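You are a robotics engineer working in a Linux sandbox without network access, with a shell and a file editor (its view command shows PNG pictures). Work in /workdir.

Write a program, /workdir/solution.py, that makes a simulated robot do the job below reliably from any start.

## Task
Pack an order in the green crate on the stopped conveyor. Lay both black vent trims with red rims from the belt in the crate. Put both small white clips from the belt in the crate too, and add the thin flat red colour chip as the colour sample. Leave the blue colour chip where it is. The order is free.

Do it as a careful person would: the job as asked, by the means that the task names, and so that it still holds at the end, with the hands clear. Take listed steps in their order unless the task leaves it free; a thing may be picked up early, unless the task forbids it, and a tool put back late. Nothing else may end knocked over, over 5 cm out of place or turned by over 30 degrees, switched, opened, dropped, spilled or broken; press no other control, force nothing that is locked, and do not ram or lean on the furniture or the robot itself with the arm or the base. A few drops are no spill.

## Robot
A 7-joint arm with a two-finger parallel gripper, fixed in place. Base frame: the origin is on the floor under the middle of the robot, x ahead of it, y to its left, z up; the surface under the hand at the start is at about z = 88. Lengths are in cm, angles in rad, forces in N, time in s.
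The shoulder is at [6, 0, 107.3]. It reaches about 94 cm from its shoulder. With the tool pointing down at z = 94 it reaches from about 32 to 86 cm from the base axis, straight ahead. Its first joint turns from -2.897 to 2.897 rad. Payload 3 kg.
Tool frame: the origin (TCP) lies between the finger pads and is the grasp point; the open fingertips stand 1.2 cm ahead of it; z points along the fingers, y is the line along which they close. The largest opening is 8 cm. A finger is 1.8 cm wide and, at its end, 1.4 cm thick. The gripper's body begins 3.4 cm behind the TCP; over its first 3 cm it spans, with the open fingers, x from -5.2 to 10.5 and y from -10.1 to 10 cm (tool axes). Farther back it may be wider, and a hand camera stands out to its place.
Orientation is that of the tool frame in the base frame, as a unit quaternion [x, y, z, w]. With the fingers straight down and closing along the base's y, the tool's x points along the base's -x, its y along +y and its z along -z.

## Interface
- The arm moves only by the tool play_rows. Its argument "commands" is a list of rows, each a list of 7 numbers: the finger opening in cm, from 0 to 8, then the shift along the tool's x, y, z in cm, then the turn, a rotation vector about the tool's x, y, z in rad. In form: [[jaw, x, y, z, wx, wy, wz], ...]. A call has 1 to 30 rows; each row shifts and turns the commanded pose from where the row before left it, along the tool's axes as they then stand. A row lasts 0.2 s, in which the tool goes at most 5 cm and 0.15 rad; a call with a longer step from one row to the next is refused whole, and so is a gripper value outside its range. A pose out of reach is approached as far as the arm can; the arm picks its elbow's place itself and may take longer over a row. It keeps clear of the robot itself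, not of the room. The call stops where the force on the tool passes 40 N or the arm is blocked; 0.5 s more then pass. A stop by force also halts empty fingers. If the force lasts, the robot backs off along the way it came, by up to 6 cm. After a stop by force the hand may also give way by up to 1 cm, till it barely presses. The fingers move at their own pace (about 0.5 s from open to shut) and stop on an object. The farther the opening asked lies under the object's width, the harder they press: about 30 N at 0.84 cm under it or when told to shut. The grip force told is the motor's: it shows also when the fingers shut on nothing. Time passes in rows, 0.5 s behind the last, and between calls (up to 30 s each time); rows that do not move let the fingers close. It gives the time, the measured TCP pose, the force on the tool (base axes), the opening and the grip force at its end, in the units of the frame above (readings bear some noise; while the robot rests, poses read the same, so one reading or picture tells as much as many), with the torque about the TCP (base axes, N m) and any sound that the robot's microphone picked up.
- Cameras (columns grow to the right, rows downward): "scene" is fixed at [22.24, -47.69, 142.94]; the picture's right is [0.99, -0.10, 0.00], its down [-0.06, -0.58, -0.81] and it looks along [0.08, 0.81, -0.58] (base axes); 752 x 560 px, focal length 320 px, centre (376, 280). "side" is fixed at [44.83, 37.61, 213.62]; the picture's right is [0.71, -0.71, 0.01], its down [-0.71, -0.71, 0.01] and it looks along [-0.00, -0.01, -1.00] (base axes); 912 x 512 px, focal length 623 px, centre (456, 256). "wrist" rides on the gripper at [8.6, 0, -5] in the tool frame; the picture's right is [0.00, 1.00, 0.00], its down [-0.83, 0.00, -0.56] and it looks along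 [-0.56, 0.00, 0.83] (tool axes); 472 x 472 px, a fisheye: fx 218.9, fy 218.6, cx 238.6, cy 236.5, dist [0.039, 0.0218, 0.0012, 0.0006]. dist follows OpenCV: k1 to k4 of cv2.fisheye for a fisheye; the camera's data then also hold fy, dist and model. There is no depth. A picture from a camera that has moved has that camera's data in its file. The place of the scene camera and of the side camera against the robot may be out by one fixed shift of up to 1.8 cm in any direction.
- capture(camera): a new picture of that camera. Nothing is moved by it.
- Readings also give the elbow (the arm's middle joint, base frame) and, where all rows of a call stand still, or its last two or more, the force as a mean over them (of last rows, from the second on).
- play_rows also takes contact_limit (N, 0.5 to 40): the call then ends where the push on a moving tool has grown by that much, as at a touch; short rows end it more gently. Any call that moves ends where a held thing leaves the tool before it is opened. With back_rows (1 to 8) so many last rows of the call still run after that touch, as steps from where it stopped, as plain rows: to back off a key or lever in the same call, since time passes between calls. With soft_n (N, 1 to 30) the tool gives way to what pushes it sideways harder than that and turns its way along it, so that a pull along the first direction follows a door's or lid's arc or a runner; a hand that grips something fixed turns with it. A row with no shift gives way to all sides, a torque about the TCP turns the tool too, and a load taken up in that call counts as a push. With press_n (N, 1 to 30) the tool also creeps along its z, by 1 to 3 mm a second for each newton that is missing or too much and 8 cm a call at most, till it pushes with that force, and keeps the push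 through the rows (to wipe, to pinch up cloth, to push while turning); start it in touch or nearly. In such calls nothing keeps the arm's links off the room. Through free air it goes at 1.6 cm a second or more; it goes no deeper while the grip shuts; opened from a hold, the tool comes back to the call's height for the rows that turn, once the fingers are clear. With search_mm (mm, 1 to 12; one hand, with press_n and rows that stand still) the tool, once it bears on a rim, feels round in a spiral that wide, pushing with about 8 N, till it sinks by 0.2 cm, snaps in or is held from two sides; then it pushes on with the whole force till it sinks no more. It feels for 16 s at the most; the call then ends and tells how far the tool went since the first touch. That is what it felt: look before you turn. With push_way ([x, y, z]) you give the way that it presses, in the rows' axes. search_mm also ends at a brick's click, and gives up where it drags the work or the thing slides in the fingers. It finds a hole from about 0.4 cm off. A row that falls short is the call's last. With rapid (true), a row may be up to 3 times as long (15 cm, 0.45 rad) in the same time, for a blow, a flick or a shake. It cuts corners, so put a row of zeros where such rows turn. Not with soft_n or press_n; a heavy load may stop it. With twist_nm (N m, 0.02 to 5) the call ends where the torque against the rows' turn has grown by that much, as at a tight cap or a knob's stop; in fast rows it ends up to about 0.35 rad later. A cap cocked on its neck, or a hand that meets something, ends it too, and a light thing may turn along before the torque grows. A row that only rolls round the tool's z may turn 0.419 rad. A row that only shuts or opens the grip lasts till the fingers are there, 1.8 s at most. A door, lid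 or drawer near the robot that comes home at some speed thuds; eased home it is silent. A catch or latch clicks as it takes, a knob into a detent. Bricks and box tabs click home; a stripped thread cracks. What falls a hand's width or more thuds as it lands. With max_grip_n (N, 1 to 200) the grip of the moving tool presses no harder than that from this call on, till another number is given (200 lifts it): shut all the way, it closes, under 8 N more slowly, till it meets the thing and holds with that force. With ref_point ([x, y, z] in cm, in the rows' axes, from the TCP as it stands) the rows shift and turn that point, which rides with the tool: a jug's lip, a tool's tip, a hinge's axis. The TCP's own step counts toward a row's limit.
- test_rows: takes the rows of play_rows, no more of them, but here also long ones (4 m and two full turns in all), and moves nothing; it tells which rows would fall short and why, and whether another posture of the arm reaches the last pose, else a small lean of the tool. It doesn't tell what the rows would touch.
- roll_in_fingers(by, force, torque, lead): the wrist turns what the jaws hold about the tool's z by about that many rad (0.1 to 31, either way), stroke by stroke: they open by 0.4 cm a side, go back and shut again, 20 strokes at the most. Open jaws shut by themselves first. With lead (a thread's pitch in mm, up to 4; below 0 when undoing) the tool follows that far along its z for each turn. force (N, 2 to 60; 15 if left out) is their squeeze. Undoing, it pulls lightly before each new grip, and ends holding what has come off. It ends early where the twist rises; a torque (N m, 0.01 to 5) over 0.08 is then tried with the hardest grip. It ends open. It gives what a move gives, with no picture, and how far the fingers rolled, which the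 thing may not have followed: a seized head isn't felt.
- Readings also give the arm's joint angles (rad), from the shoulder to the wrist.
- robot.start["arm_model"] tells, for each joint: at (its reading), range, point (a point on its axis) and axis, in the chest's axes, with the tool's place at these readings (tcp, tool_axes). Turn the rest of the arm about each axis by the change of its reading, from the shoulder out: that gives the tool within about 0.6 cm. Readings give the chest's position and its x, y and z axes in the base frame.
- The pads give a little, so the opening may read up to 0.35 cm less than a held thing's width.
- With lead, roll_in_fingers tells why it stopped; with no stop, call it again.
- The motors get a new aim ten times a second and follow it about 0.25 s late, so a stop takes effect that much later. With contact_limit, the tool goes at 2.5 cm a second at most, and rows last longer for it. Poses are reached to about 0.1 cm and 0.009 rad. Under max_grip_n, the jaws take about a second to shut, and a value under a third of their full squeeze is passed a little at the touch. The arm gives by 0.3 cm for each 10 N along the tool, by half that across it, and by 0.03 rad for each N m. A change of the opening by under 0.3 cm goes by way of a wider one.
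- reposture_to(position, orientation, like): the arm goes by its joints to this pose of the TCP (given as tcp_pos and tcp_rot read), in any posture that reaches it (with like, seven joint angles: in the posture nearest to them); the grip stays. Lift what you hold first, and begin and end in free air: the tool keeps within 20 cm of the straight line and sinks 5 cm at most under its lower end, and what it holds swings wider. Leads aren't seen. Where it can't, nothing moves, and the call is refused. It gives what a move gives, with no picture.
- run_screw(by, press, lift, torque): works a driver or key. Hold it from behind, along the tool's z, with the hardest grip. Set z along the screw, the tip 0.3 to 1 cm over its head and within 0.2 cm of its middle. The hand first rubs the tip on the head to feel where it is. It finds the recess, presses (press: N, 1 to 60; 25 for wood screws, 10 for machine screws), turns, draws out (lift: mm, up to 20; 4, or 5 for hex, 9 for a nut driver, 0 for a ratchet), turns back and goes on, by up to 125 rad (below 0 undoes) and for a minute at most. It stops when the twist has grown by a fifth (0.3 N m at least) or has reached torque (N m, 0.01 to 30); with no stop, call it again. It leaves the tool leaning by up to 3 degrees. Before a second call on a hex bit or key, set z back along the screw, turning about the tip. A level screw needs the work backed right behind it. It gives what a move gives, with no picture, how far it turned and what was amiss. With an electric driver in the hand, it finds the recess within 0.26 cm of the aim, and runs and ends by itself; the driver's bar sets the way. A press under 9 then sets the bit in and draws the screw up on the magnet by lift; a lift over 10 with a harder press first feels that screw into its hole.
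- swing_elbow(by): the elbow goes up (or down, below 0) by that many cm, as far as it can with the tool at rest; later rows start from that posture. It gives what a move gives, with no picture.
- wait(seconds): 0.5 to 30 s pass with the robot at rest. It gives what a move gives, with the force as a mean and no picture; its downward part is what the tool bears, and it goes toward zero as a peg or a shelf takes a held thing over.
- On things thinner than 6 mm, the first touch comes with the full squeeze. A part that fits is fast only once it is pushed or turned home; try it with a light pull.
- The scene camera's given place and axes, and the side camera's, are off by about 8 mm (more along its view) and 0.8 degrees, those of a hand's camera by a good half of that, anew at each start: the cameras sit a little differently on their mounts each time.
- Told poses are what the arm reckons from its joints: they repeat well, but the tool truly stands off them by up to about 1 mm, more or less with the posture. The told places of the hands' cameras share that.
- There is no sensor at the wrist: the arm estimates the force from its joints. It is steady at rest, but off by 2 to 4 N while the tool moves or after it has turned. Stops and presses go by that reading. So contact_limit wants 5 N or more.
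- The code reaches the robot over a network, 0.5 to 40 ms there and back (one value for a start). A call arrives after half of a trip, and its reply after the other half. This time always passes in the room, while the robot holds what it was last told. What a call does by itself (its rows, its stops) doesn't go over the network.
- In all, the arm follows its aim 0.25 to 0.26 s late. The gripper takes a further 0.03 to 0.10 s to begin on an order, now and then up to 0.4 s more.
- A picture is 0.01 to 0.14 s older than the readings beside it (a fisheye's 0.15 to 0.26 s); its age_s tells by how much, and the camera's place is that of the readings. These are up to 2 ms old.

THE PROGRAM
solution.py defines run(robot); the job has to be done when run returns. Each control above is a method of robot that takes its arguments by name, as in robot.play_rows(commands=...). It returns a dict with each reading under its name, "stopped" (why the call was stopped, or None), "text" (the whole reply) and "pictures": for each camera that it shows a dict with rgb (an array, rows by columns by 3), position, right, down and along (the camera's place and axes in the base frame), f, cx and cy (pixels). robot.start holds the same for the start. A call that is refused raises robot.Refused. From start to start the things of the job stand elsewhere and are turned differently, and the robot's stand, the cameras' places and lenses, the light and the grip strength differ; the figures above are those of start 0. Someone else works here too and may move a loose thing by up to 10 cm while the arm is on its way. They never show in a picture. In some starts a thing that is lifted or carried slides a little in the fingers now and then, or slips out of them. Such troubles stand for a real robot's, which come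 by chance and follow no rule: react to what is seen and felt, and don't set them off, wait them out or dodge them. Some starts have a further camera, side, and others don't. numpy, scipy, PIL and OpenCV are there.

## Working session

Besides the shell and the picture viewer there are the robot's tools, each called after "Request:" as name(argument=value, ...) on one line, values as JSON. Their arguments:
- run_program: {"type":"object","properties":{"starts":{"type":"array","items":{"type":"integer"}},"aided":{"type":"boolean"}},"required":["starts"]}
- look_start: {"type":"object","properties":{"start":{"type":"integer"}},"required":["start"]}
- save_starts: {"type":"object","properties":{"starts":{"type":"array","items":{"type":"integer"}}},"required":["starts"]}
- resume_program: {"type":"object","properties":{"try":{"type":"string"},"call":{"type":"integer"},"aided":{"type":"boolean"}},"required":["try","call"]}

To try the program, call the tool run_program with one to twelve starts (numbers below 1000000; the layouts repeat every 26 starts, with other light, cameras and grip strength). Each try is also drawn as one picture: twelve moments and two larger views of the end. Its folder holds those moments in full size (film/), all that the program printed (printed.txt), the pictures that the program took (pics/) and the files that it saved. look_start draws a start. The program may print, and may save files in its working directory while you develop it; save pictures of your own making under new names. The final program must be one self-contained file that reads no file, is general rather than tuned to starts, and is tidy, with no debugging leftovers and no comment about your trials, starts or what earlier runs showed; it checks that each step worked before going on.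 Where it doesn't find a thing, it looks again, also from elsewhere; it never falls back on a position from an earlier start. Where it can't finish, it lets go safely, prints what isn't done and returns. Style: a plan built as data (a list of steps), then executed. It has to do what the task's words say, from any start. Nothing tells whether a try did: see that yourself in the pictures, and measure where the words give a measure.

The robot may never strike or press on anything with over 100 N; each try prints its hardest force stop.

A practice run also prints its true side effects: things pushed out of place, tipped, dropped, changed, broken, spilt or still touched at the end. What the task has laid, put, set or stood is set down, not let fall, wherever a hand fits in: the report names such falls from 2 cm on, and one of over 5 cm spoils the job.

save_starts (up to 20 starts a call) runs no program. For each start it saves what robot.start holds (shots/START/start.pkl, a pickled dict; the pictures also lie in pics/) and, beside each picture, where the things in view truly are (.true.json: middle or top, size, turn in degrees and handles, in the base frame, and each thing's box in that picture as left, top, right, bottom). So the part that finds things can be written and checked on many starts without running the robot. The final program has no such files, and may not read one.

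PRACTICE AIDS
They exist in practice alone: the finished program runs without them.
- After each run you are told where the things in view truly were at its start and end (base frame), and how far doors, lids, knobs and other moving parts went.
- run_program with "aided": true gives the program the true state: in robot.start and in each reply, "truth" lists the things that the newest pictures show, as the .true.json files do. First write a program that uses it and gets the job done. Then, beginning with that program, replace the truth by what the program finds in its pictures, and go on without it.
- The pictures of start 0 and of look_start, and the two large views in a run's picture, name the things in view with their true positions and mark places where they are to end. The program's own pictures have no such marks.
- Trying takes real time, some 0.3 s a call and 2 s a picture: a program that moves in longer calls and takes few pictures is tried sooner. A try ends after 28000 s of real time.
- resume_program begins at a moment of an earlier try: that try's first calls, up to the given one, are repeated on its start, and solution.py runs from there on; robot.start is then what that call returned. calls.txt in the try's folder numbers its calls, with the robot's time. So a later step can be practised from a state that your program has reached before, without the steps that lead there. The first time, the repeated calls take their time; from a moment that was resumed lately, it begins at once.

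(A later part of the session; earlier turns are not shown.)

```bash
cd /workdir/dev; cat p1_head.py p2_view.py p3_find.py
```

```text
"""Packs two vent trims, two clips and the red colour chip into the green crate.

Lengths are in cm and angles in rad, in the robot's base frame unless said otherwise.
"""
from dataclasses import dataclass, field, replace
from itertools import product

import cv2
import numpy as np
from scipy.optimize import least_squares
from scipy.spatial.transform import Rotation

# ---------------------------------------------------------------- shapes of the things
BELT_Z = 88.0
BELT_HALF = 19.25                       # half the width between the two bright rails
CHIP_HALF = np.array([2.75, 4.25])
CLIP_RADIUS = 1.1

# A trim in its own frame: the middle line of its red rim, and its outline with the tabs.
RIM_LINE = np.array([(5.0, 9.96), (-3.1, 10.4), (-3.85, 10.0), (-4.15, 8.85), (-5.27, 3.5), (-5.35, 1.9),
                     (-5.08, -2.3), (-4.4, -4.6), (-1.55, -10.2), (-0.96, -10.6), (7.04, -10.0)])
RIM_Z = 1.6
TRIM_OUTLINE = np.array([(6.6, 12.9), (-4.0, 12.9), (-8.3, 6.6), (-8.3, -2.4), (-1.9, -13), (8.3, -13), (8.3, -9.5)])

# The crate's outside as (height, half length, half width, corner radius), and its inside.
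CRATE_SLICES = ((0.0, 18.5, 13.5, 1.5), (11.0, 20.0, 15.0, 2.2), (12.0, 20.0, 15.0, 2.2))
CRATE_HALF = np.array([20.0, 15.0])
CRATE_INNER = np.array([18.25, 13.25])
CRATE_HEIGHT, CRATE_FLOOR = 12.0, 0.4

# The guide rods that reach across the belt from posts at its near side.
ROD_Z, ROD_RADIUS, POST_TOP = 109.4, 0.9, 118.5
ROD_FROM, ROD_SLEEVE, ROD_TO = -23.5, -6.0, 13.5


def turn2(angle):
    c, s = np.cos(angle), np.sin(angle)
    return np.array([[c, -s], [s, c]])


def heading(angle):
    return np.stack([np.cos(angle), np.sin(angle)], -1)


def wrap(angle, period=2 * np.pi):
    return (angle + period / 2) % period - period / 2


def at_height(xy, z):
    xy = np.asarray(xy, float)
    return np.concatenate([xy, np.broadcast_to(np.asarray(z, float)[..., None], xy.shape[:-1] + (1,))], -1)


def unit(vectors):
    return vectors / np.linalg.norm(vectors, axis=-1, keepdims=True)


def square_to(vectors, axis):
    """The direction of the part of the vectors that is square to the axis."""
    return unit(vectors - np.sum(vectors * axis, -1, keepdims=True) * axis)


def box_distance(points, half):
    """Signed distance from points to a box about the origin."""
    d = np.abs(points) - half
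    return np.linalg.norm(np.maximum(d, 0), axis=-1) + np.minimum(d.max(-1), 0)


def along_line(corners, step):
    """Evenly spread points on a polyline."""
    lengths = np.append(0, np.cumsum(np.linalg.norm(np.diff(corners, axis=0), axis=1)))
    spots = np.linspace(0, lengths[-1], int(np.ceil(lengths[-1] / step)) + 1)
    return np.stack([np.interp(spots, lengths, column) for column in np.transpose(corners)], -1)


def rigid(place, axes):
    """A pose (or many) as a 4 x 4 matrix."""
    pose = np.zeros(np.broadcast_shapes(np.shape(place)[:-1], np.shape(axes)[:-2]) + (4, 4))
    pose[..., :3, :3], pose[..., :3, 3], pose[..., 3, 3] = axes, place, 1
    return pose


def lying(x, y, yaw, z=BELT_Z):
    """The pose of a thing that lies level; its frame's origin is on its underside."""
    return rigid([x, y, z], Rotation.from_rotvec([0, 0, yaw]).as_matrix())


def carried(pose, points):
    """Points given in a pose's frame, in the base frame."""
    return np.asarray(points, float) @ np.swapaxes(pose[..., :3, :3], -1, -2) + pose[..., None, :3, 3]


def yaw_of(pose):
    return np.arctan2(pose[..., 1, 0], pose[..., 0, 0])


# ---------------------------------------------------------------- pictures
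class View:
    """A picture with its camera. mount is a correction (shift, turn) in the camera's axes."""

    def __init__(self, picture, mount=np.zeros(6)):
        self.rgb = np.asarray(picture["rgb"], np.float32)
        self.told_place = np.array(picture["position"], float)
        axes = np.array([picture["right"], picture["down"], picture["along"]], float).T
        self.told_axes = Rotation.from_matrix(axes).as_matrix()
        self.focal = np.array([picture["f"], picture.get("fy", picture["f"])])
        self.centre = np.array([picture["cx"], picture["cy"]])
        self.fisheye = np.array(picture["dist"], float) if picture.get("model") == "fisheye" else None
        self.remount(mount)
        self.usable = self._usable()

    def remount(self, mount):
        self.place = self.told_place + self.told_axes @ mount[:3]
        self.axes = self.told_axes @ Rotation.from_rotvec(mount[3:]).as_matrix()

    def _usable(self):
        """The pixels that show the room: not the border, the lens's rim or the gripper."""
        height, width = self.rgb.shape[:2]
        v, u = np.mgrid[:height, :width]
        usable = (u > 1) & (v > 1) & (u < width - 2) & (v < height - 2)
        if self.fisheye is not None:
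            x, y = (u - self.centre[0]) / self.focal[0], (v - self.centre[1]) / self.focal[1]
            usable &= (np.hypot(x, y) < 1.17) & (y < np.where(np.abs(x) < 0.24, 0.5, 0.21))
        return usable

    def _bend(self, angle):
        return angle * (1 + sum(k * angle ** (2 * i + 2) for i, k in enumerate(self.fisheye)))

    def pixels(self, points):
        local = (np.asarray(points, float) - self.place) @ self.axes
        if self.fisheye is None:
            flat = local[..., :2] / np.maximum(local[..., 2:], 1e-3)
        else:
            off = np.linalg.norm(local[..., :2], axis=-1, keepdims=True) + 1e-9
            flat = local[..., :2] / off * self._bend(np.arctan2(off, local[..., 2:]))
        return np.clip(flat * self.focal + self.centre, -1e4, 1e4)

    def rays(self, pixels):
        flat = (np.asarray(pixels, float) - self.centre) / self.focal
        off = np.linalg.norm(flat, axis=-1, keepdims=True) + 1e-9
        if self.fisheye is None:
            angle = np.arctan(off)
        else:
            table = np.linspace(0, 1.6, 800)
            angle = np.interp(off, self._bend(table), table)
        return np.concatenate([flat / off * np.sin(angle), np.cos(angle)], -1) @ self.axes.T

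    def on_plane(self, pixels, z):
        """Where the pixels' rays meet the level plane at height z."""
        rays = self.rays(pixels)
        fall = np.minimum(rays[..., 2:], -1e-3)
        return self.place[:2] + rays[..., :2] * (z - self.place[2]) / fall

    def sample(self, image, points):
        """The image's values where the points are seen, and whether they are in view."""
        where = self.pixels(points).astype(np.float32)
        grid = where.reshape(-1, where.shape[-2], 2)
        values = cv2.remap(image, grid, None, cv2.INTER_LINEAR)
        seen = cv2.remap(self.usable.astype(np.uint8), grid, None, cv2.INTER_NEAREST) > 0
        return values.reshape(where.shape[:-1] + image.shape[2:]), seen.reshape(where.shape[:-1])

    def excess(self, channel):
        """By how many grey levels a colour channel stands above both others."""
        return self.rgb[..., channel] - np.delete(self.rgb, channel, -1).max(-1)

    def purity(self, channel):
        """The same as a share of the channel's own value, hence nearly free of the light."""
        smooth = cv2.GaussianBlur(self.rgb, (0, 0), 0.8)
        return (smooth[..., channel] - np.delete(smooth, channel, -1).max(-1)) / (smooth[..., channel] + 10)


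RED, GREEN, BLUE = range(3)


def blobs(mask, least):
    """The connected parts of a mask, each as an array of (column, row) pixels."""
    count, labels, stats, _ = cv2.connectedComponentsWithStats(mask.astype(np.uint8))
    return [np.argwhere(labels == i)[:, ::-1] for i in range(1, count) if stats[i, cv2.CC_STAT_AREA] >= least]


@dataclass
class Belt:
    """The belt's middle line: it lies this far from the base, in the direction of facing."""
    facing: float
    distance: float

    def local(self, xy):
        """(across, along) the belt; across counts away from the robot, along to its left."""
        return np.asarray(xy)[..., :2] @ turn2(self.facing) - [self.distance, 0]

    def world(self, across, along):
        return np.stack(np.broadcast_arrays(across + self.distance, along), -1) @ turn2(self.facing).T

    def holds(self, xy, margin=0.0):
        across, along = np.moveaxis(self.local(xy), -1, 0)
        return (np.abs(across) < BELT_HALF - margin) & (np.abs(along) < 115)


def find_belt(views, facings, step):
    """The dark band between two bright rails that fits the views best, and how well it does."""
    images = [cv2.GaussianBlur(np.log(v.rgb.min(-1) + 12), (0, 0), 0.7) for v in views]
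    out, along = np.arange(10, 115, step), np.arange(-70, 71, 2.0)
    width, reach = round(2 * BELT_HALF / step), round(0.75 / step + 0.01)
    best = (None, 0.0)
    for facing in facings:
        points = at_height(Belt(facing, 0).world(out[:, None], along), BELT_Z)
        score = 0
        for view, image in zip(views, images):
            values, seen = view.sample(image, points)
            rise = np.clip(np.roll(values, -reach, 0) - np.roll(values, reach, 0), -0.8, 0.8)
            rise = (rise * (np.roll(seen, -reach, 0) & np.roll(seen, reach, 0))).mean(1)
            score = score + np.maximum(-rise[:-width], 0) + np.maximum(rise[width:], 0)
        score = np.convolve(score, np.ones(2 * reach - 1) / (2 * reach - 1), "same") / len(views)
        if score.max() > best[1]:
            best = (Belt(facing, out[score.argmax()] + BELT_HALF), score.max())
    return best


def chip_outlines(view, colour, belt, z=BELT_Z + 0.15):
    """The four corners, in pixels, of each whole chip of that colour in the view."""
    found = []
    for blob in blobs((view.purity(colour) > 0.22) & view.usable, 40):
        flat = view.on_plane(blob, z).astype(np.float32)
        middle, size, angle = cv2.minAreaRect(flat)
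        if not belt.holds(middle, -1) or np.abs(np.sort(size) - 2 * CHIP_HALF).max() > 1.8:
            continue
        yaw = np.radians(angle) + (np.pi / 2 if size[0] > size[1] else 0)
        corners = fit_rectangle(view, view.excess(colour), np.array(middle), yaw, np.sort(size) / 2, z)
        if corners is not None:
            found.append(view.pixels(at_height(corners, z)))
    return found


def fit_rectangle(view, image, middle, yaw, half, z):
    """Corners of a chip from straight lines through its four edges, or None if it isn't one."""
    across, along, lines = np.linspace(-1.1, 1.1, 45), np.linspace(-0.8, 0.8, 17), []
    for side in range(4):
        out, sideways = heading(yaw + side * np.pi / 2), heading(yaw + (side + 1) * np.pi / 2)
        spots = along * half[1 - side % 2]
        points = middle + (half[side % 2] + across[:, None]) * out + spots[:, None, None] * sideways
        values, seen = view.sample(image, at_height(points, z))
        inside, outside = values[:, :6].mean(1), values[:, -6:].mean(1)
        good = seen.all(1) & (inside - outside > max(20, 0.5 * np.max(inside - outside)))
        if good.sum() < 8:
            return None
        share = (values[good] - outside[good, None]) / (inside - outside)[good, None]
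        edge = half[side % 2] + across[0] + (np.clip(2 * share - 0.5, 0, 1).sum(1) - 0.5) * (across[1] - across[0])
        slope, offset = np.polyfit(spots[good], edge, 1)
        if np.std(edge - offset - slope * spots[good]) > 0.12:
            return None
        lines.append((out - slope * sideways, offset))
    corners = middle + np.array([np.linalg.solve([a[0], b[0]], [a[1], b[1]])
                                 for a, b in zip(lines, lines[1:] + lines[:1])])
    sides = np.linalg.norm(corners - np.roll(corners, 1, 0), axis=1)
    return corners if np.abs(sides - 2 * CHIP_HALF[[1, 0, 1, 0]]).max() < 0.9 else None


def chip_pose(corners):
    """Middle and yaw (of the short sides) of a chip with these corners."""
    long_way = corners[0] - corners[3] + corners[1] - corners[2]
    return np.append(corners.mean(0), np.arctan2(long_way[1], long_way[0]) - np.pi / 2)


def fit_mount(views, belt):
    """The hand camera's mount under which each chip stays put from view to view, and the misfit."""
    sightings = [(view, colour, outline) for view in views for colour in (RED, BLUE)
                 for outline in chip_outlines(view, colour, belt)]
    if len(sightings) < 5:
        return None, np.inf

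    def poses(mount):
        for view in views:
            view.remount(mount)
        return np.array([chip_pose(view.on_plane(outline, BELT_Z + 0.15)) for view, _, outline in sightings])

    start, places, which = poses(np.zeros(6)), [], []
    for (_, colour, _), pose in zip(sightings, start):
        near = [i for i, (c, p) in enumerate(places) if c == colour and np.linalg.norm(p[:2] - pose[:2]) < 3]
        which.append(near[0] if near else len(places))
        places += [] if near else [(colour, pose)]
    ranges = np.array([np.sum((at_height(p[:2], BELT_Z) - v.place) ** 2) / (v.place[2] - BELT_Z)
                       for (v, _, _), p in zip(sightings, start)])
    noise = (0.03 + 0.001 * ranges)[:, None] * [1, 1, 0.2]

    def misfit(x):
        miss = poses(x[:6]) - x[6:].reshape(-1, 3)[which]
        miss[:, 2] = wrap(miss[:, 2], np.pi)
        return np.append(miss / noise, x[:6] / [0.4, 0.4, 0.8, 0.008, 0.008, 0.008])

    x = np.append(np.zeros(6), [p for _, p in places])
    for loss in ("soft_l1", "cauchy"):
        x = least_squares(misfit, x, loss=loss, f_scale=2.0, x_scale="jac").x
    return x[:6], np.median(np.abs(misfit(x)[:-6]))


RIM_POINTS = along_line(RIM_LINE, 0.7)[1:-1]
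RIM_NORMALS = unit(np.gradient(RIM_POINTS, axis=0) @ turn2(np.pi / 2))


def belt_map(view, image, belt, z, cell):
    """The image laid out flat over the belt at height z: values, what is seen, and the grid."""
    reach = 20 + 0.8 * (view.place[2] - z)
    grid = belt.world(np.arange(-28, 28, cell)[:, None], belt.local(view.place)[1] + np.arange(-reach, reach, cell))
    return *view.sample(image, at_height(grid, z)), grid


def find_chips(view, belt, colour, z=BELT_Z):
    """The poses of the chips of that colour that lie at about that height."""
    return [lying(*chip_pose(view.on_plane(outline, z + 0.15)), z)
            for outline in chip_outlines(view, colour, belt, z + 0.15)]


def find_clips(view, belt, z=BELT_Z):
    """The poses of the clips: light, compact spots of the right size on a darker ground."""
    cell = 0.15
    light, seen, grid = belt_map(view, 75 * np.log(view.rgb.min(-1) / 10 + 1), belt, z + 0.4, cell)
    light = cv2.GaussianBlur(light, (0, 0), 0.8)
    rise = (light - cv2.medianBlur(light.astype(np.uint8), 45)) / 75
    rise[~belt.holds(grid, 0.7)] = 0
    peak = cv2.dilate(rise, np.ones((17, 17), np.uint8))
    spots = cv2.morphologyEx((rise > np.maximum(0.4 * peak, 0.1)).astype(np.uint8), cv2.MORPH_CLOSE, np.ones((3, 3)))
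    whole, found = cv2.erode(seen.astype(np.uint8), np.ones((9, 9), np.uint8)), []
    for columns, rows in map(np.transpose, blobs(spots, 1.3 / cell ** 2)):
        hull = cv2.convexHull(grid[rows, columns].astype(np.float32))
        (narrow, wide), moments = np.sort(cv2.minAreaRect(hull)[1]), cv2.moments(hull)
        middle = np.array([moments["m10"], moments["m01"]]) / moments["m00"]
        slant = np.linalg.norm(middle - view.place[:2]) / (view.place[2] - z)
        fits = 1.45 < narrow < 2.7 and 1.8 < wide < 3.0 + 1.2 * slant and len(rows) * cell ** 2 > 0.62 * moments["m00"]
        if fits and slant < 1.2 and whole[rows, columns].all() and is_white_spot(view, middle, z + 0.4):
            found.append(lying(*middle, 0, z))
    return found


def is_white_spot(view, middle, z):
    rings = middle + np.array([0.7, 2.0])[:, None, None] * heading(np.arange(24) * np.pi / 12)
    inner, outer = view.sample(view.rgb, at_height(rings, z))[0]
    colour, ground = np.percentile(inner, 70, axis=0), np.percentile(outer.min(-1), 60)
    return colour.min() > max(100, 0.68 * colour.max(), 1.25 * ground)


def find_trims(view, belt, z=BELT_Z):
    """The poses of the trims that lie face up at about that height."""
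    cell, size = 0.5, 28
    red, seen, grid = belt_map(view, np.clip(view.purity(RED) * 4 - 0.8, 0, 1), belt, z + RIM_Z, cell)
    red = cv2.GaussianBlur(red * (seen & belt.holds(grid, -5)), (0, 0), 0.7)
    yaws, scores = np.radians(np.arange(0, 360, 5)), []
    for yaw in yaws:
        kernel = np.zeros((2 * size + 1,) * 2, np.float32)
        for offset, weight in ((0, 1), (1.8, -0.5), (-1.8, -0.5)):
            cells = np.round((RIM_POINTS + offset * RIM_NORMALS) @ turn2(yaw - belt.facing).T / cell).astype(int)
            np.add.at(kernel, tuple(cells.T + size), weight / len(RIM_POINTS))
        scores.append(cv2.filter2D(red, -1, kernel, borderType=cv2.BORDER_CONSTANT))
    best, which, found = np.max(scores, 0), np.argmax(scores, 0), []
    while best.max() > 0.3:
        at = np.unravel_index(best.argmax(), best.shape)
        pose, share = fit_trim([view], lying(*grid[at], yaws[which[at]], z))
        if share > 0.65:
            found.append(pose)
        best[np.linalg.norm(grid - grid[at], axis=-1) < (11 if share > 0.65 else 4)] = 0
    return found


def fit_trim(views, pose, leeway=(0.03, 0.002)):
    """Draws a trim's pose onto the red rim in the views; also gives the share of the rim that fits.

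    leeway tells how far its height and its tilt may be from those of the given pose.
    """
    images = [cv2.GaussianBlur(view.excess(RED), (0, 0), 0.6) / (view.rgb[..., RED] + 40) for view in views]
    middle = np.array([0, 0, RIM_Z])

    def moved(x):
        axes = Rotation.from_rotvec(x[3:]).as_matrix()
        return pose @ rigid(x[:3] + middle - axes @ middle, axes)

    def misfit(x):
        now = moved(x)
        eyes, rays = (places - now[:3, 3]) @ now[:3, :3], directions @ now[:3, :3]
        hits = eyes[:, :2] + rays[:, :2] * (RIM_Z - eyes[:, 2:]) / rays[:, 2:]
        miss = np.sum((hits - RIM_POINTS[index]) * RIM_NORMALS[index], 1)
        return np.append(miss / 0.12, x / [5, 5, leeway[0], leeway[1], leeway[1], 1])

    x = np.zeros(6)
    for reach in (2.4, 1.6, 1.4):
        across = np.linspace(-reach, reach, 41)
        points = at_height(RIM_POINTS[:, None] + across[:, None] * RIM_NORMALS[:, None], RIM_Z)
        sightings = []
        for view, image in zip(views, images):
            values, seen = view.sample(image, carried(moved(x), points))
            for i, row in enumerate(values):
                band = np.flatnonzero(row > 0.45 * row.max())
                whole = row.max() > 0.2 and 0 < band[0] and band[-1] < len(row) - 1
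                if whole and seen[i, band[0] - 1:band[-1] + 2].all() and 0.5 < np.ptp(across[band]) < 2.2:
                    spot = carried(moved(x), points[i, band[[0, -1]]]).mean(0)
                    sightings.append((i, view.place, spot - view.place))
        if len(sightings) < 10:
            return pose, 0.0
        index, places, directions = map(np.array, zip(*sightings))
        x = least_squares(misfit, x, loss="soft_l1", x_scale="jac").x
    return moved(x), len(set(index[np.abs(misfit(x)[:-6]) < 2.5])) / len(RIM_POINTS)


def crate_border(view):
    """Rays along the border of what is crate green in the view."""
    green = (view.purity(GREEN) > 0.2) & view.usable
    green = cv2.morphologyEx(green.astype(np.uint8), cv2.MORPH_OPEN, np.ones((3, 3), np.uint8))
    inner = cv2.erode(view.usable.astype(np.uint8), np.ones((7, 7), np.uint8))
    contours = [c[:, 0] for c in cv2.findContours(green, cv2.RETR_EXTERNAL, cv2.CHAIN_APPROX_NONE)[0]
                if cv2.contourArea(c) > 300]
    border = np.concatenate(contours + [np.zeros((0, 2), int)])[::3]
    rays = view.rays(border[inner[border[:, 1], border[:, 0]] > 0])
    return rays[rays[:, 2] < -0.35]


def fit_crate(views, belt, guess=None):
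    """The crate's pose from its outline in the views, and how many of its sides bear that out."""
    borders = [crate_border(view) for view in views]
    eyes = np.concatenate([np.tile(view.place, (len(rays), 1)) for view, rays in zip(views, borders)])
    rays = np.concatenate(borders)
    hits = np.array([eyes[:, :2] + rays[:, :2] * (BELT_Z + z - eyes[:, 2:]) / rays[:, 2:] for z, *_ in CRATE_SLICES])
    hits = hits[:, belt.holds(hits[-1], -10)]
    if hits.shape[1] < 40:
        return None, 0
    halves, radii = np.array(CRATE_SLICES)[:, None, 1:3], np.array(CRATE_SLICES)[:, 3:]

    def misfit(x):
        return (box_distance((hits - x[:2]) @ turn2(x[2]), halves - radii[..., None]) - radii).min(0)

    def settle(x):
        for scale in (3.0, 0.8, 0.25):
            fit = least_squares(misfit, x, loss="cauchy", f_scale=scale, x_scale=[1, 1, 0.05], max_nfev=25)
            x = fit.x
        return fit.cost, x

    starts = [np.append(np.median(hits[-1], 0), yaw) for yaw in np.arange(8) * np.pi / 8]
    starts += [] if guess is None else [np.append(guess[:2, 3], yaw_of(guess))]
    x = min(map(settle, starts), key=lambda fit: fit[0])[1]
    local = ((hits[-1] - x[:2]) @ turn2(x[2]))[np.abs(misfit(x)) < 0.5]
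    sides = sum(np.sum((sign * local[:, axis] > CRATE_HALF[axis] - 6) &
                       (np.abs(local[:, 1 - axis]) < CRATE_HALF[1 - axis] - 5)) >= 6
                for axis in (0, 1) for sign in (-1, 1))
    return lying(*x), sides


def rod_evidence(views, belt, along):
    """For each place along the belt, how clearly a rod's dark sleeve crosses over it there."""
    grid = belt.world(np.arange(ROD_SLEEVE + 1.5, ROD_TO - 1.5, 0.5)[:, None], along)
    cell, total, weight = along[1] - along[0], 0, 0.5
    for view in views:
        shade, seen = view.sample(np.log(view.rgb.max(-1) + 10), at_height(grid, ROD_Z))
        slant = np.linalg.norm(at_height(grid, ROD_Z)[0] - view.place, axis=-1) / (view.place[2] - ROD_Z)
        half = np.round(ROD_RADIUS * np.hypot(1, (along - belt.local(view.place)[1]) / (view.place[2] - ROD_Z))
                        / cell).astype(int)
        at = np.arange(len(along))

        def beside(image, cells):
            return image[:, np.clip(at + cells, 0, len(along) - 1)]

        edge = round(0.45 / cell)
        steps = [beside(shade, side * (half + edge)) - beside(shade, side * (half - edge)) for side in (-1, 1)]
        good = beside(seen, half + edge) & beside(seen, -half - edge) & (slant < 3)
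        total = total + (np.clip(np.minimum(*steps), -0.2, 0.6) * good).mean(0)
        weight = weight + good.mean(0)
    return total / weight


def find_rods(views, belt):
    """The places along the belt at which rods cross it."""
    along = np.arange(-110, 110, 0.15)
    evidence, found = np.convolve(rod_evidence(views, belt, along), np.ones(5) / 5, "same"), []
    while evidence.max() > 0.12:
        near = np.abs(along - along[evidence.argmax()]) < 6
        found.append((np.average(along[near], weights=np.maximum(evidence[near] - 0.7 * evidence.max(), 0)), evidence.max()))
        evidence[near] = 0
    return found
```

```bash
cd /workdir/dev; cat p4_room.py p5_plan.py
```

```text
# ---------------------------------------------------------------- the things to pack
@dataclass(eq=False)
class Kind:
    name: str
    outline: np.ndarray     # convex, counter-clockwise
    height: float
    find: callable          # (view, belt, z) -> poses
    grips: list             # (x, y, height, yaw of the tool's x, drawback), in the thing's frame
    leans: tuple            # of the tool, to take it
    wide: float             # finger opening to take it
    loose: float            # and to let it go
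    held: tuple             # least and greatest opening at which it is held
    same: float             # sightings nearer together than this are of one thing


def both_ways(x, y, height, yaw, drawback=0.0):
    return [(x, y, height, yaw, drawback), (x, y, height, yaw + np.pi, drawback)]


CHIP_OUTLINE = CHIP_HALF * [(1, 1), (-1, 1), (-1, -1), (1, -1)]
TRIM = Kind("vent trim", TRIM_OUTLINE, 2.0, find_trims,
            both_ways(1.5, -10.42, 1.9, 0.07) + both_ways(0.7, 10.2, 1.9, -0.055), (0,), 2.7, 2.6, (0.9, 1.7), 11)
CLIP = Kind("white clip", 1.15 * CLIP_RADIUS * heading(np.arange(8) * np.pi / 4), 2.3, find_clips,
            [(0, 0, 1.3, yaw, 0) for yaw in np.arange(18) * np.pi / 9], (0, 0.2, -0.2), 5.0, 2.8, (0.4, 2.7), 2)
RED_CHIP = Kind("red chip", CHIP_OUTLINE, 0.3, lambda view, belt, z: find_chips(view, belt, RED, z),
                [grip for y in (0, 1.5, -1.5, 2.6, -2.6) for grip in both_ways(0, y, 1.3, np.pi / 2, 0.1 * abs(y))],
                (0, 0.12, -0.12, 0.24, -0.24, 0.4), 7.4, 6.4, (4.9, 5.9), 5)
BLUE_CHIP = replace(RED_CHIP, name="blue chip", find=lambda view, belt, z: find_chips(view, belt, BLUE, z))


@dataclass(eq=False)
class Thing:
    kind: Kind
    pose: np.ndarray

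    @property
    def place(self):
        return self.pose[:2, 3]

    @property
    def top(self):
        return self.pose[2, 3] + self.kind.height

    def corners(self):
        return carried(self.pose, at_height(self.kind.outline, 0))

    def outside(self, xy):
        """How far the points are outside the thing's outline; below 0 within it."""
        corners = self.corners()[:, :2]
        normals = unit((np.roll(corners, -1, 0) - corners) @ turn2(np.pi / 2))
        return (np.asarray(xy)[..., :2] @ normals.T - np.sum(corners * normals, 1)).max(-1)

    def balls(self):
        edge = along_line(np.vstack([self.kind.outline, self.kind.outline[:1]]), 2.0)
        points = carried(self.pose, at_height(np.vstack([edge, self.kind.outline]), 0))
        return np.column_stack([points, np.zeros(len(points))])


# ---------------------------------------------------------------- the hand and the arm
# A stance is (x, y, z, yaw, lean): the tool's place, the heading of its x (the camera's side),
# and by how much the fingers swing from straight down toward that side. The yaw is not wrapped.
UPPER_ARM, FOREARM, WRIST_BACK, WRIST_SIDE = 32.66, 39.28, 20.7, 8.8
ROLL_MIDDLE, ROLL_HALF = -0.785, 2.86
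FINGERTIP = 1.2


def fill(low, high, radius):
    """Balls (x, y, z, radius) that fill a box."""
    lines = [np.linspace(a + radius, b - radius, round((b - a) / radius / 1.8)) for a, b in zip(low, high)]
    return np.array([(*centre, radius) for centre in product(*lines)])


HAND = np.vstack([fill((-5.2, -10.2, -8.6), (3.0, 10.2, -3.4), 1.35),           # gripper's body
                  fill((3.0, -2.6, -8.6), (10.7, 2.6, -3.4), 1.35),             # camera
                  [(0, y, -12.5, 3.1) for y in (-3, -6)],                       # handle on the last link
                  [(0, 0, z, 4.5) for z in np.arange(-27, -10, 2.0)]])          # last links


def fingers(opening):
    return np.array([(x, side * (opening / 2 + 0.7), z, 0.7)
                     for x in (-0.2, 0.2) for side in (-1, 1) for z in (0.5, -1.0, -2.5)])


def tool_pose(stance):
    stance = np.asarray(stance, float)
    ahead, down = at_height(heading(stance[..., 3]), 0), np.array([0, 0, -1.0])
    c, s = np.cos(stance[..., 4:]), np.sin(stance[..., 4:])
    x, z = c * ahead - s * down, c * down + s * ahead
    return rigid(stance[..., :3], np.stack([x, np.cross(z, x), z], -1))


def raised(stance, z):
    stance = np.array(stance, float)
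    stance[..., 2] = z
    return stance


def shifted(stances, xy):
    return stances + np.append(xy, [0, 0, 0])


def backed(stance, z):
    """The stance drawn back along the fingers to that height."""
    return shifted(raised(stance, z), (stance[2] - z) * np.tan(stance[4]) * heading(stance[3]))


def between(waypoints, step=1.5):
    """Stances all along a path."""
    legs = [np.linspace(a, b, 2 + int(np.linalg.norm((b - a) * [1, 1, 1, 20, 20]) / step))
            for a, b in zip(waypoints, waypoints[1:])]
    return np.vstack(legs)


def prism_distance(beside, above):
    """Distance to an upright prism, from those to its outline and its top."""
    return np.hypot(np.maximum(beside, 0), np.maximum(above, 0)) + np.minimum(np.maximum(beside, above), 0)


@dataclass
class Room:
    """What is known of the robot's surroundings."""
    shoulder: np.ndarray
    belt: Belt = None
    crate: np.ndarray = None
    rods: list = field(default_factory=list)        # their places along the belt
    things: list = field(default_factory=list)      # on the belt
    packed: list = field(default_factory=list)      # in the crate

    def with_crate(self, crate):
        """The room after the crate has gone to that pose with all that is in it."""
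        motion = crate @ np.linalg.inv(self.crate)
        return replace(self, crate=crate, packed=[Thing(t.kind, motion @ t.pose) for t in self.packed])

    def without(self, thing):
        return replace(self, things=[t for t in self.things if t is not thing])

    def in_crate_frame(self, xy):
        return (np.asarray(xy)[..., :2] - self.crate[:2, 3]) @ self.crate[:2, :2]

    def outside_crate(self, xy):
        return box_distance(self.in_crate_frame(xy), CRATE_HALF - 2) - 2

    def is_credible(self, thing, view):
        """Whether a sighting is of a thing on the belt, and not of a glint on a trim or a rod."""
        if self.outside_crate(thing.place) < 0:
            return False
        if thing.kind is not CLIP:
            return True
        sight = np.linspace(thing.pose[:3, 3], view.place, 30)
        return (all(other.outside(thing.place) > 0 for other in self.things if other.kind is TRIM) and
                replace(self, crate=None).distance(sight, np.inf).min() > 1.5)

    def azimuth(self, xy):
        away = np.asarray(xy)[..., :2] - self.shoulder[:2]
        return np.arctan2(away[..., 1], away[..., 0])

    def unwound(self, stances):
        """The stances with their yaws on the turn that the last joint can reach."""
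        stances = np.array(stances, float)
        middle = self.azimuth(stances) + np.pi - ROLL_MIDDLE
        stances[..., 3] = middle + wrap(stances[..., 3] - middle)
        return stances

    def posture(self, stances):
        """The wrist's and the elbow's places with the elbow up, and the reach to spare (in cm)."""
        poses, up = tool_pose(stances), np.array([0, 0, 1.0])
        behind, aim = poses[..., :3, 3] - WRIST_BACK * poses[..., :3, 2], self.shoulder + 35 * up
        for _ in range(3):
            side = square_to(aim - behind, poses[..., :3, 2])
            wrist = behind + WRIST_SIDE * side
            span, way = np.linalg.norm(wrist - self.shoulder, axis=-1, keepdims=True), unit(wrist - self.shoulder)
            out = np.clip((UPPER_ARM ** 2 - FOREARM ** 2 + span ** 2) / (2 * span), -UPPER_ARM, UPPER_ARM)
            elbow = self.shoulder + out * way + np.sqrt(UPPER_ARM ** 2 - out ** 2) * square_to(up, way)
            aim = elbow + 8 * up
        rough = self.azimuth(stances) + np.pi - stances[..., 3]
        roll = rough + wrap(np.arctan2(-np.sum(side * poses[..., :3, 1], -1), np.sum(side * poses[..., :3, 0], -1)) - rough)
        spare = [1.5 * (UPPER_ARM + FOREARM - span[..., 0]), 0.5 * (span[..., 0] - 18.5), 7 * (ROLL_HALF - np.abs(roll - ROLL_MIDDLE))]
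        return wrist, elbow, np.min(spare, 0)

    def distance(self, points, level):
        """From points to the crate's walls, the rods, and the things that stand higher than level."""
        z, result = points[..., 2], np.full(points.shape[:-1], 50.0)
        across, along = np.moveaxis(self.belt.local(points), -1, 0)
        for rod in self.rods:
            bar = np.hypot(np.maximum(np.maximum(across - ROD_TO, ROD_FROM - across), 0), z - ROD_Z)
            post = np.hypot(across - ROD_FROM, np.maximum(z - POST_TOP, 0))
            result = np.minimum(result, np.hypot(bar, along - rod) - ROD_RADIUS - 0.3)
            result = np.minimum(result, np.hypot(post, along - rod) - np.where(z > ROD_Z - 4, 3.0, ROD_RADIUS))
        low = z < BELT_Z + CRATE_HEIGHT + 12
        if self.crate is not None:
            inner = -box_distance(self.in_crate_frame(points[low]), CRATE_INNER - 1.5) + 1.5
            beside = np.maximum(self.outside_crate(points[low]), inner + 0.04 * (z[low] - BELT_Z))
            result[low] = np.minimum(result[low], prism_distance(beside, z[low] - BELT_Z - CRATE_HEIGHT))
        for thing in self.things + self.packed:
            if thing.top > level + 0.1:
                low = z < thing.top + 6
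                gap = prism_distance(thing.outside(points[low]), z[low] - thing.top)
                result[low] = np.minimum(result[low], gap + 0.6)
        return result

    def margin(self, stances, opening, load=None, level=BELT_Z):
        """For each stance, the least room that is left: round the arm and its load, and in its reach.

        load is a thing posed in the tool's frame; level is the height of what lies under the hand.
        """
        stances = np.asarray(stances, float)
        wrist, elbow, spare = self.posture(stances)
        balls = np.vstack([HAND, fingers(opening)] + ([load.balls()] if load else []))
        points = carried(tool_pose(stances), balls[:, :3])
        forearm = wrist[..., None, :] + (elbow - wrist)[..., None, :] * np.linspace(0, 1, 8)[:, None]
        return np.min([spare, (self.distance(points, level) - balls[:, 3]).min(-1),
                       (points[..., :len(HAND), 2] - HAND[:, 3]).min(-1) - level,
                       self.distance(forearm, level).min(-1) - 7], 0)


# ---------------------------------------------------------------- planning
CARRY_Z = BELT_Z + CRATE_HEIGHT + 4.6       # a load passes over the crate's rim and under the rods
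UNDER_Z = BELT_Z + CRATE_HEIGHT - 1.5       # the gripper's body is over the rim and under the rods
HIGH_Z = POST_TOP + 6.5                     # the hand passes over everything
LEAST, FAIR, AMPLE = 0.3, 1.0, 1.5          # margins


@dataclass
class Approach:
    """A way down from the carrying height, with its margin, and that less its drawbacks."""
    path: list = ()
    margin: float = -np.inf
    merit: float = -np.inf


def best_approach(room, stances, drawbacks, opening, load=None, level=BELT_Z, wanted=AMPLE):
    """Of these stances the best, with a way to it: straight down, or down and sideways under a rod."""
    stances, best = room.unwound(stances), Approach()
    margins = room.margin(stances, opening, load, level)
    if load:
        margins = np.minimum(margins, room.margin(raised(stances, UNDER_Z - 1), opening, load, level))
    bounds = np.minimum(margins, wanted) - drawbacks
    for i in np.argsort(-bounds)[:80]:
        for offset in (0, 1.5, 3, 4.5) if load else (0,):
            if bounds[i] - 0.05 * offset < best.merit + 0.02:
                break
            aside = shifted(stances[i], offset * heading(room.belt.facing + np.pi / 2))
            bend = [raised(aside, UNDER_Z), raised(stances[i], UNDER_Z)] if offset else []
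            path = [backed(aside, CARRY_Z), *bend, stances[i]]
            margin = room.margin(between(path), opening, load, level).min()
            merit = min(margin, wanted) - drawbacks[i] - 0.05 * offset
            best = Approach(path, margin, merit) if merit > best.merit else best
    return best


def best_of(approaches):
    return max(approaches, key=lambda approach: approach.merit, default=Approach())


def grip_stance(thing, grip, lean):
    x, y, height, yaw, _ = grip
    dip = FINGERTIP * (np.cos(lean) - 1) + 0.9 * abs(np.sin(lean))
    return np.array([*carried(thing.pose, [(x, y, height + dip)])[0], yaw_of(thing.pose) + yaw, lean])


def in_hand(thing, stance):
    return Thing(thing.kind, np.linalg.inv(tool_pose(stance)) @ thing.pose)


def plan_grasp(room, thing, plan_next=None):
    """The best way to take a thing; with plan_next, also in view of what is to be done with it."""
    kind, room, options = thing.kind, room.without(thing), []
    for grips in [[grip] for grip in kind.grips] if plan_next else [kind.grips]:
        stances = [grip_stance(thing, grip, lean) for grip, lean in product(grips, kind.leans)]
        drawbacks = np.array([grip[4] + 2 * abs(lean) for grip, lean in product(grips, kind.leans)])
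        grasp = best_approach(room, stances, drawbacks, kind.wide)
        if plan_next and grasp.margin > 0:
            sequel = plan_next(room, in_hand(thing, grasp.path[-1]))
            grasp = Approach(grasp.path, min(grasp.margin, sequel.margin), grasp.merit + sequel.merit - AMPLE)
        options.append(grasp)
    return best_of(options)


def upright_stances(places, yaws, load):
    """Stances at all these places and yaws with the load's underside at z = 0, and its middles and corners."""
    stances = np.array([(*xy, 0, yaw, 0) for xy, yaw in product(places, yaws)])
    stances[:, 2] = -(tool_pose(stances[0]) @ load.pose)[2, 3]
    poses = tool_pose(stances)
    return stances, (poses @ load.pose)[:, :2, 3], carried(poses, load.corners())


def plan_packing(room, load):
    """The best way to lay a load in the crate: on its floor, or else on the trims that lie there."""
    large, step = load.kind is TRIM, 0.6
    spots = np.array(list(product(*[np.arange(-count, count + 1) * step for count in (CRATE_INNER - 5) // step])))
    turns = np.add.outer([0.5, 1.5], [-0.02, 0, 0.02]).ravel() if large else np.arange(4) / 2
    stances, middles, corners = upright_stances(carried(room.crate, at_height(spots, 0))[:, :2],
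                                                yaw_of(room.crate) + np.pi * turns, load)
    ends = carried(tool_pose(stances), [(-5, -10, 0), (-5, 10, 0), (10, 0, 0)])
    inside = (np.abs(room.in_crate_frame(np.hstack([corners, ends]))) < CRATE_INNER).all((1, 2))
    off_middle = np.abs(room.in_crate_frame(middles)[:, 1])
    trims, choices = [thing for thing in room.packed if thing.kind is TRIM], []
    if not (large and trims):
        choices.append((BELT_Z + CRATE_FLOOR, inside, 0.05 * off_middle if large else 0.2 / (1 + off_middle)))
    if trims:
        off_trim = np.linalg.norm(middles - trims[-1].place, axis=1)
        choices.append((trims[-1].top, inside & (trims[-1].outside(middles) < -4.5), 0.04 * off_trim + 0.5 * (not large)))
    return best_of(best_approach(room, (stances + [0, 0, level, 0, 0])[fit], drawbacks[fit], load.kind.loose, load, level,
                                 AMPLE if large else FAIR) for level, fit, drawbacks in choices if fit.any())


def plan_parking(room, load, near):
    """The best way to lay a load on a free part of the belt, near that place."""
    first, last = np.sort(room.belt.local([thing.place for thing in room.things] + [room.crate[:2, 3], near])[:, 1])[[0, -1]]
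    places = room.belt.world(np.arange(-18, 19, 3.0)[:, None], np.arange(first, last + 1, 2.0)).reshape(-1, 2)
    stances, middles, corners = upright_stances(places, room.belt.facing + np.arange(4) * np.pi / 2, load)
    fit = room.belt.holds(corners, 1).all(1) & (room.outside_crate(corners).min(1) > 3)
    for thing in room.things:
        under = carried(np.linalg.inv(tool_pose(stances)), thing.pose[None, :3, 3])
        fit &= Thing(load.kind, np.eye(4)).outside(carried(np.linalg.inv(load.pose), under[:, 0])) > 0
    drawbacks = 0.02 * np.linalg.norm(middles - near, axis=1)
    return best_of([best_approach(room, (stances + [0, 0, BELT_Z, 0, 0])[fit], drawbacks[fit], load.kind.loose, load)]
                   if fit.any() else [])


def plan_route(room, start, goal, opening, load=None):
    """Waypoints from one stance to another: the first of a list of ever wider ways that is clear."""
    need = min(2.3, *room.margin([start, goal], opening, load)) - 0.3
    middle = np.mean([start, goal], 0)
    alongs = room.belt.local([start, goal])[:, 1]
    detours = [[]] + [[np.array([*room.belt.world(across, along), 0, yaw, 0]) for yaw in yaws]
                      for along in (alongs.mean(), alongs.min() + 12, alongs.min() + 25) for across in (0, -10, 10)
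                      for yaws in ([middle[3]], [goal[3]], [start[3]], [start[3], goal[3]])]
    routes = [[start, goal]]
    for z in [z for z in (CARRY_Z, CARRY_Z + 2, ROD_Z + 5, HIGH_Z) if z > min(start[2], goal[2]) - 1]:
        routes += [[start, *raised([*first, *detour, *last], z), goal] for detour in detours
                   for first, last in (([start], [goal]), ([], [goal]), ([start], []))]
    best = Approach()
    for route in routes:
        margin = room.margin(between(route, 2.5), opening, load).min()
        best = best_of([best, Approach(route, margin - need, margin)])
        if margin > need:
            break
    return best


def vantage(room, target, z):
    """A stance at that height from which the hand's camera sees a place on the belt well."""
    back = np.arange(-12, 70, 2.0)
    lean = -np.clip(np.arctan2(back, z + 5 - BELT_Z), 0, 0.45)
    places = target - back[:, None] * heading(room.azimuth(target))
    stances = np.column_stack([at_height(places, z), np.full(len(back), room.azimuth(target) + np.pi), lean])
    merits = np.minimum(room.margin(stances, 8), 4) - 0.02 * np.abs(back + 2)
    return stances[merits.argmax()]


@dataclass
class Haul:
    """Sliding the crate like a drawer, by one wall: that wall's outward direction, and how far."""
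    outward: float
    length: float

    def result(self, room):
        return room.with_crate(rigid(at_height(self.length * heading(self.outward), 0), np.eye(3)) @ room.crate)

    def blockers(self, room):
        """The things on the belt that the crate would come too near."""
        after = self.result(room)
        return [thing for thing in room.things
                if after.outside_crate(thing.balls()).min() < min(room.outside_crate(thing.balls()).min() - 0.5, 1.5)]

    def approach(self, room):
        """The open fingers' way down beside the wall (within it to pull, outside it to push), and along."""
        way, options = heading(self.outward), []
        wall = room.crate[:2, 3] + (np.abs(way @ room.crate[:2, :2]) @ CRATE_HALF) * way
        gap, slack = (-3.5, 1.2) if self.length > 0 else (2.1, -1.2)
        for lean in (0, -0.15, -0.3, -0.45):
            hook = room.unwound([*(wall + gap * way), BELT_Z + CRATE_HEIGHT - 1.1, self.outward, lean])
            path = [backed(hook, CARRY_Z), hook, shifted(hook, (self.length + slack) * way)]
            margin = replace(room, crate=None).margin(between(path), 8).min()
            options.append(Approach(path, margin, min(margin, AMPLE) + lean))
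        return best_of(options)


def plan_haul(room, trim):
    """How to draw the crate out from under the rods so that a trim can be laid in; None if there is no need."""
    best, merit = None, plan_grasp(room, trim, plan_packing).merit
    if merit > FAIR:
        return None
    along = room.belt.local(room.crate[:2, 3])[1]
    lack = max([rod + 10 - along for rod in room.rods if rod < along + 15] + [5])
    for outward in yaw_of(room.crate) + np.arange(4) * np.pi / 2:
        gain = np.sin(outward - room.belt.facing)
        for share in (1, 0.85, 0.7, 0.55) if gain > 0.6 else ():
            haul = Haul(outward, share * lack / gain)
            after, blocked = haul.result(room), bool(haul.blockers(room))
            drawback = 1 - share + 0.5 * blocked
            if AMPLE - drawback < merit or not room.belt.holds(after.crate[:2, 3], 8):
                continue
            loads = [in_hand(trim, grip_stance(trim, grip, 0)) for grip in TRIM.grips]
            packing = (best_of(plan_packing(after, load) for load in loads) if blocked
                       else plan_grasp(after, trim, plan_packing))
            hauled = min(packing.merit, haul.approach(room).margin + 0.5) - drawback
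            best, merit = (haul, hauled) if hauled > merit else (best, merit)
    return best
```

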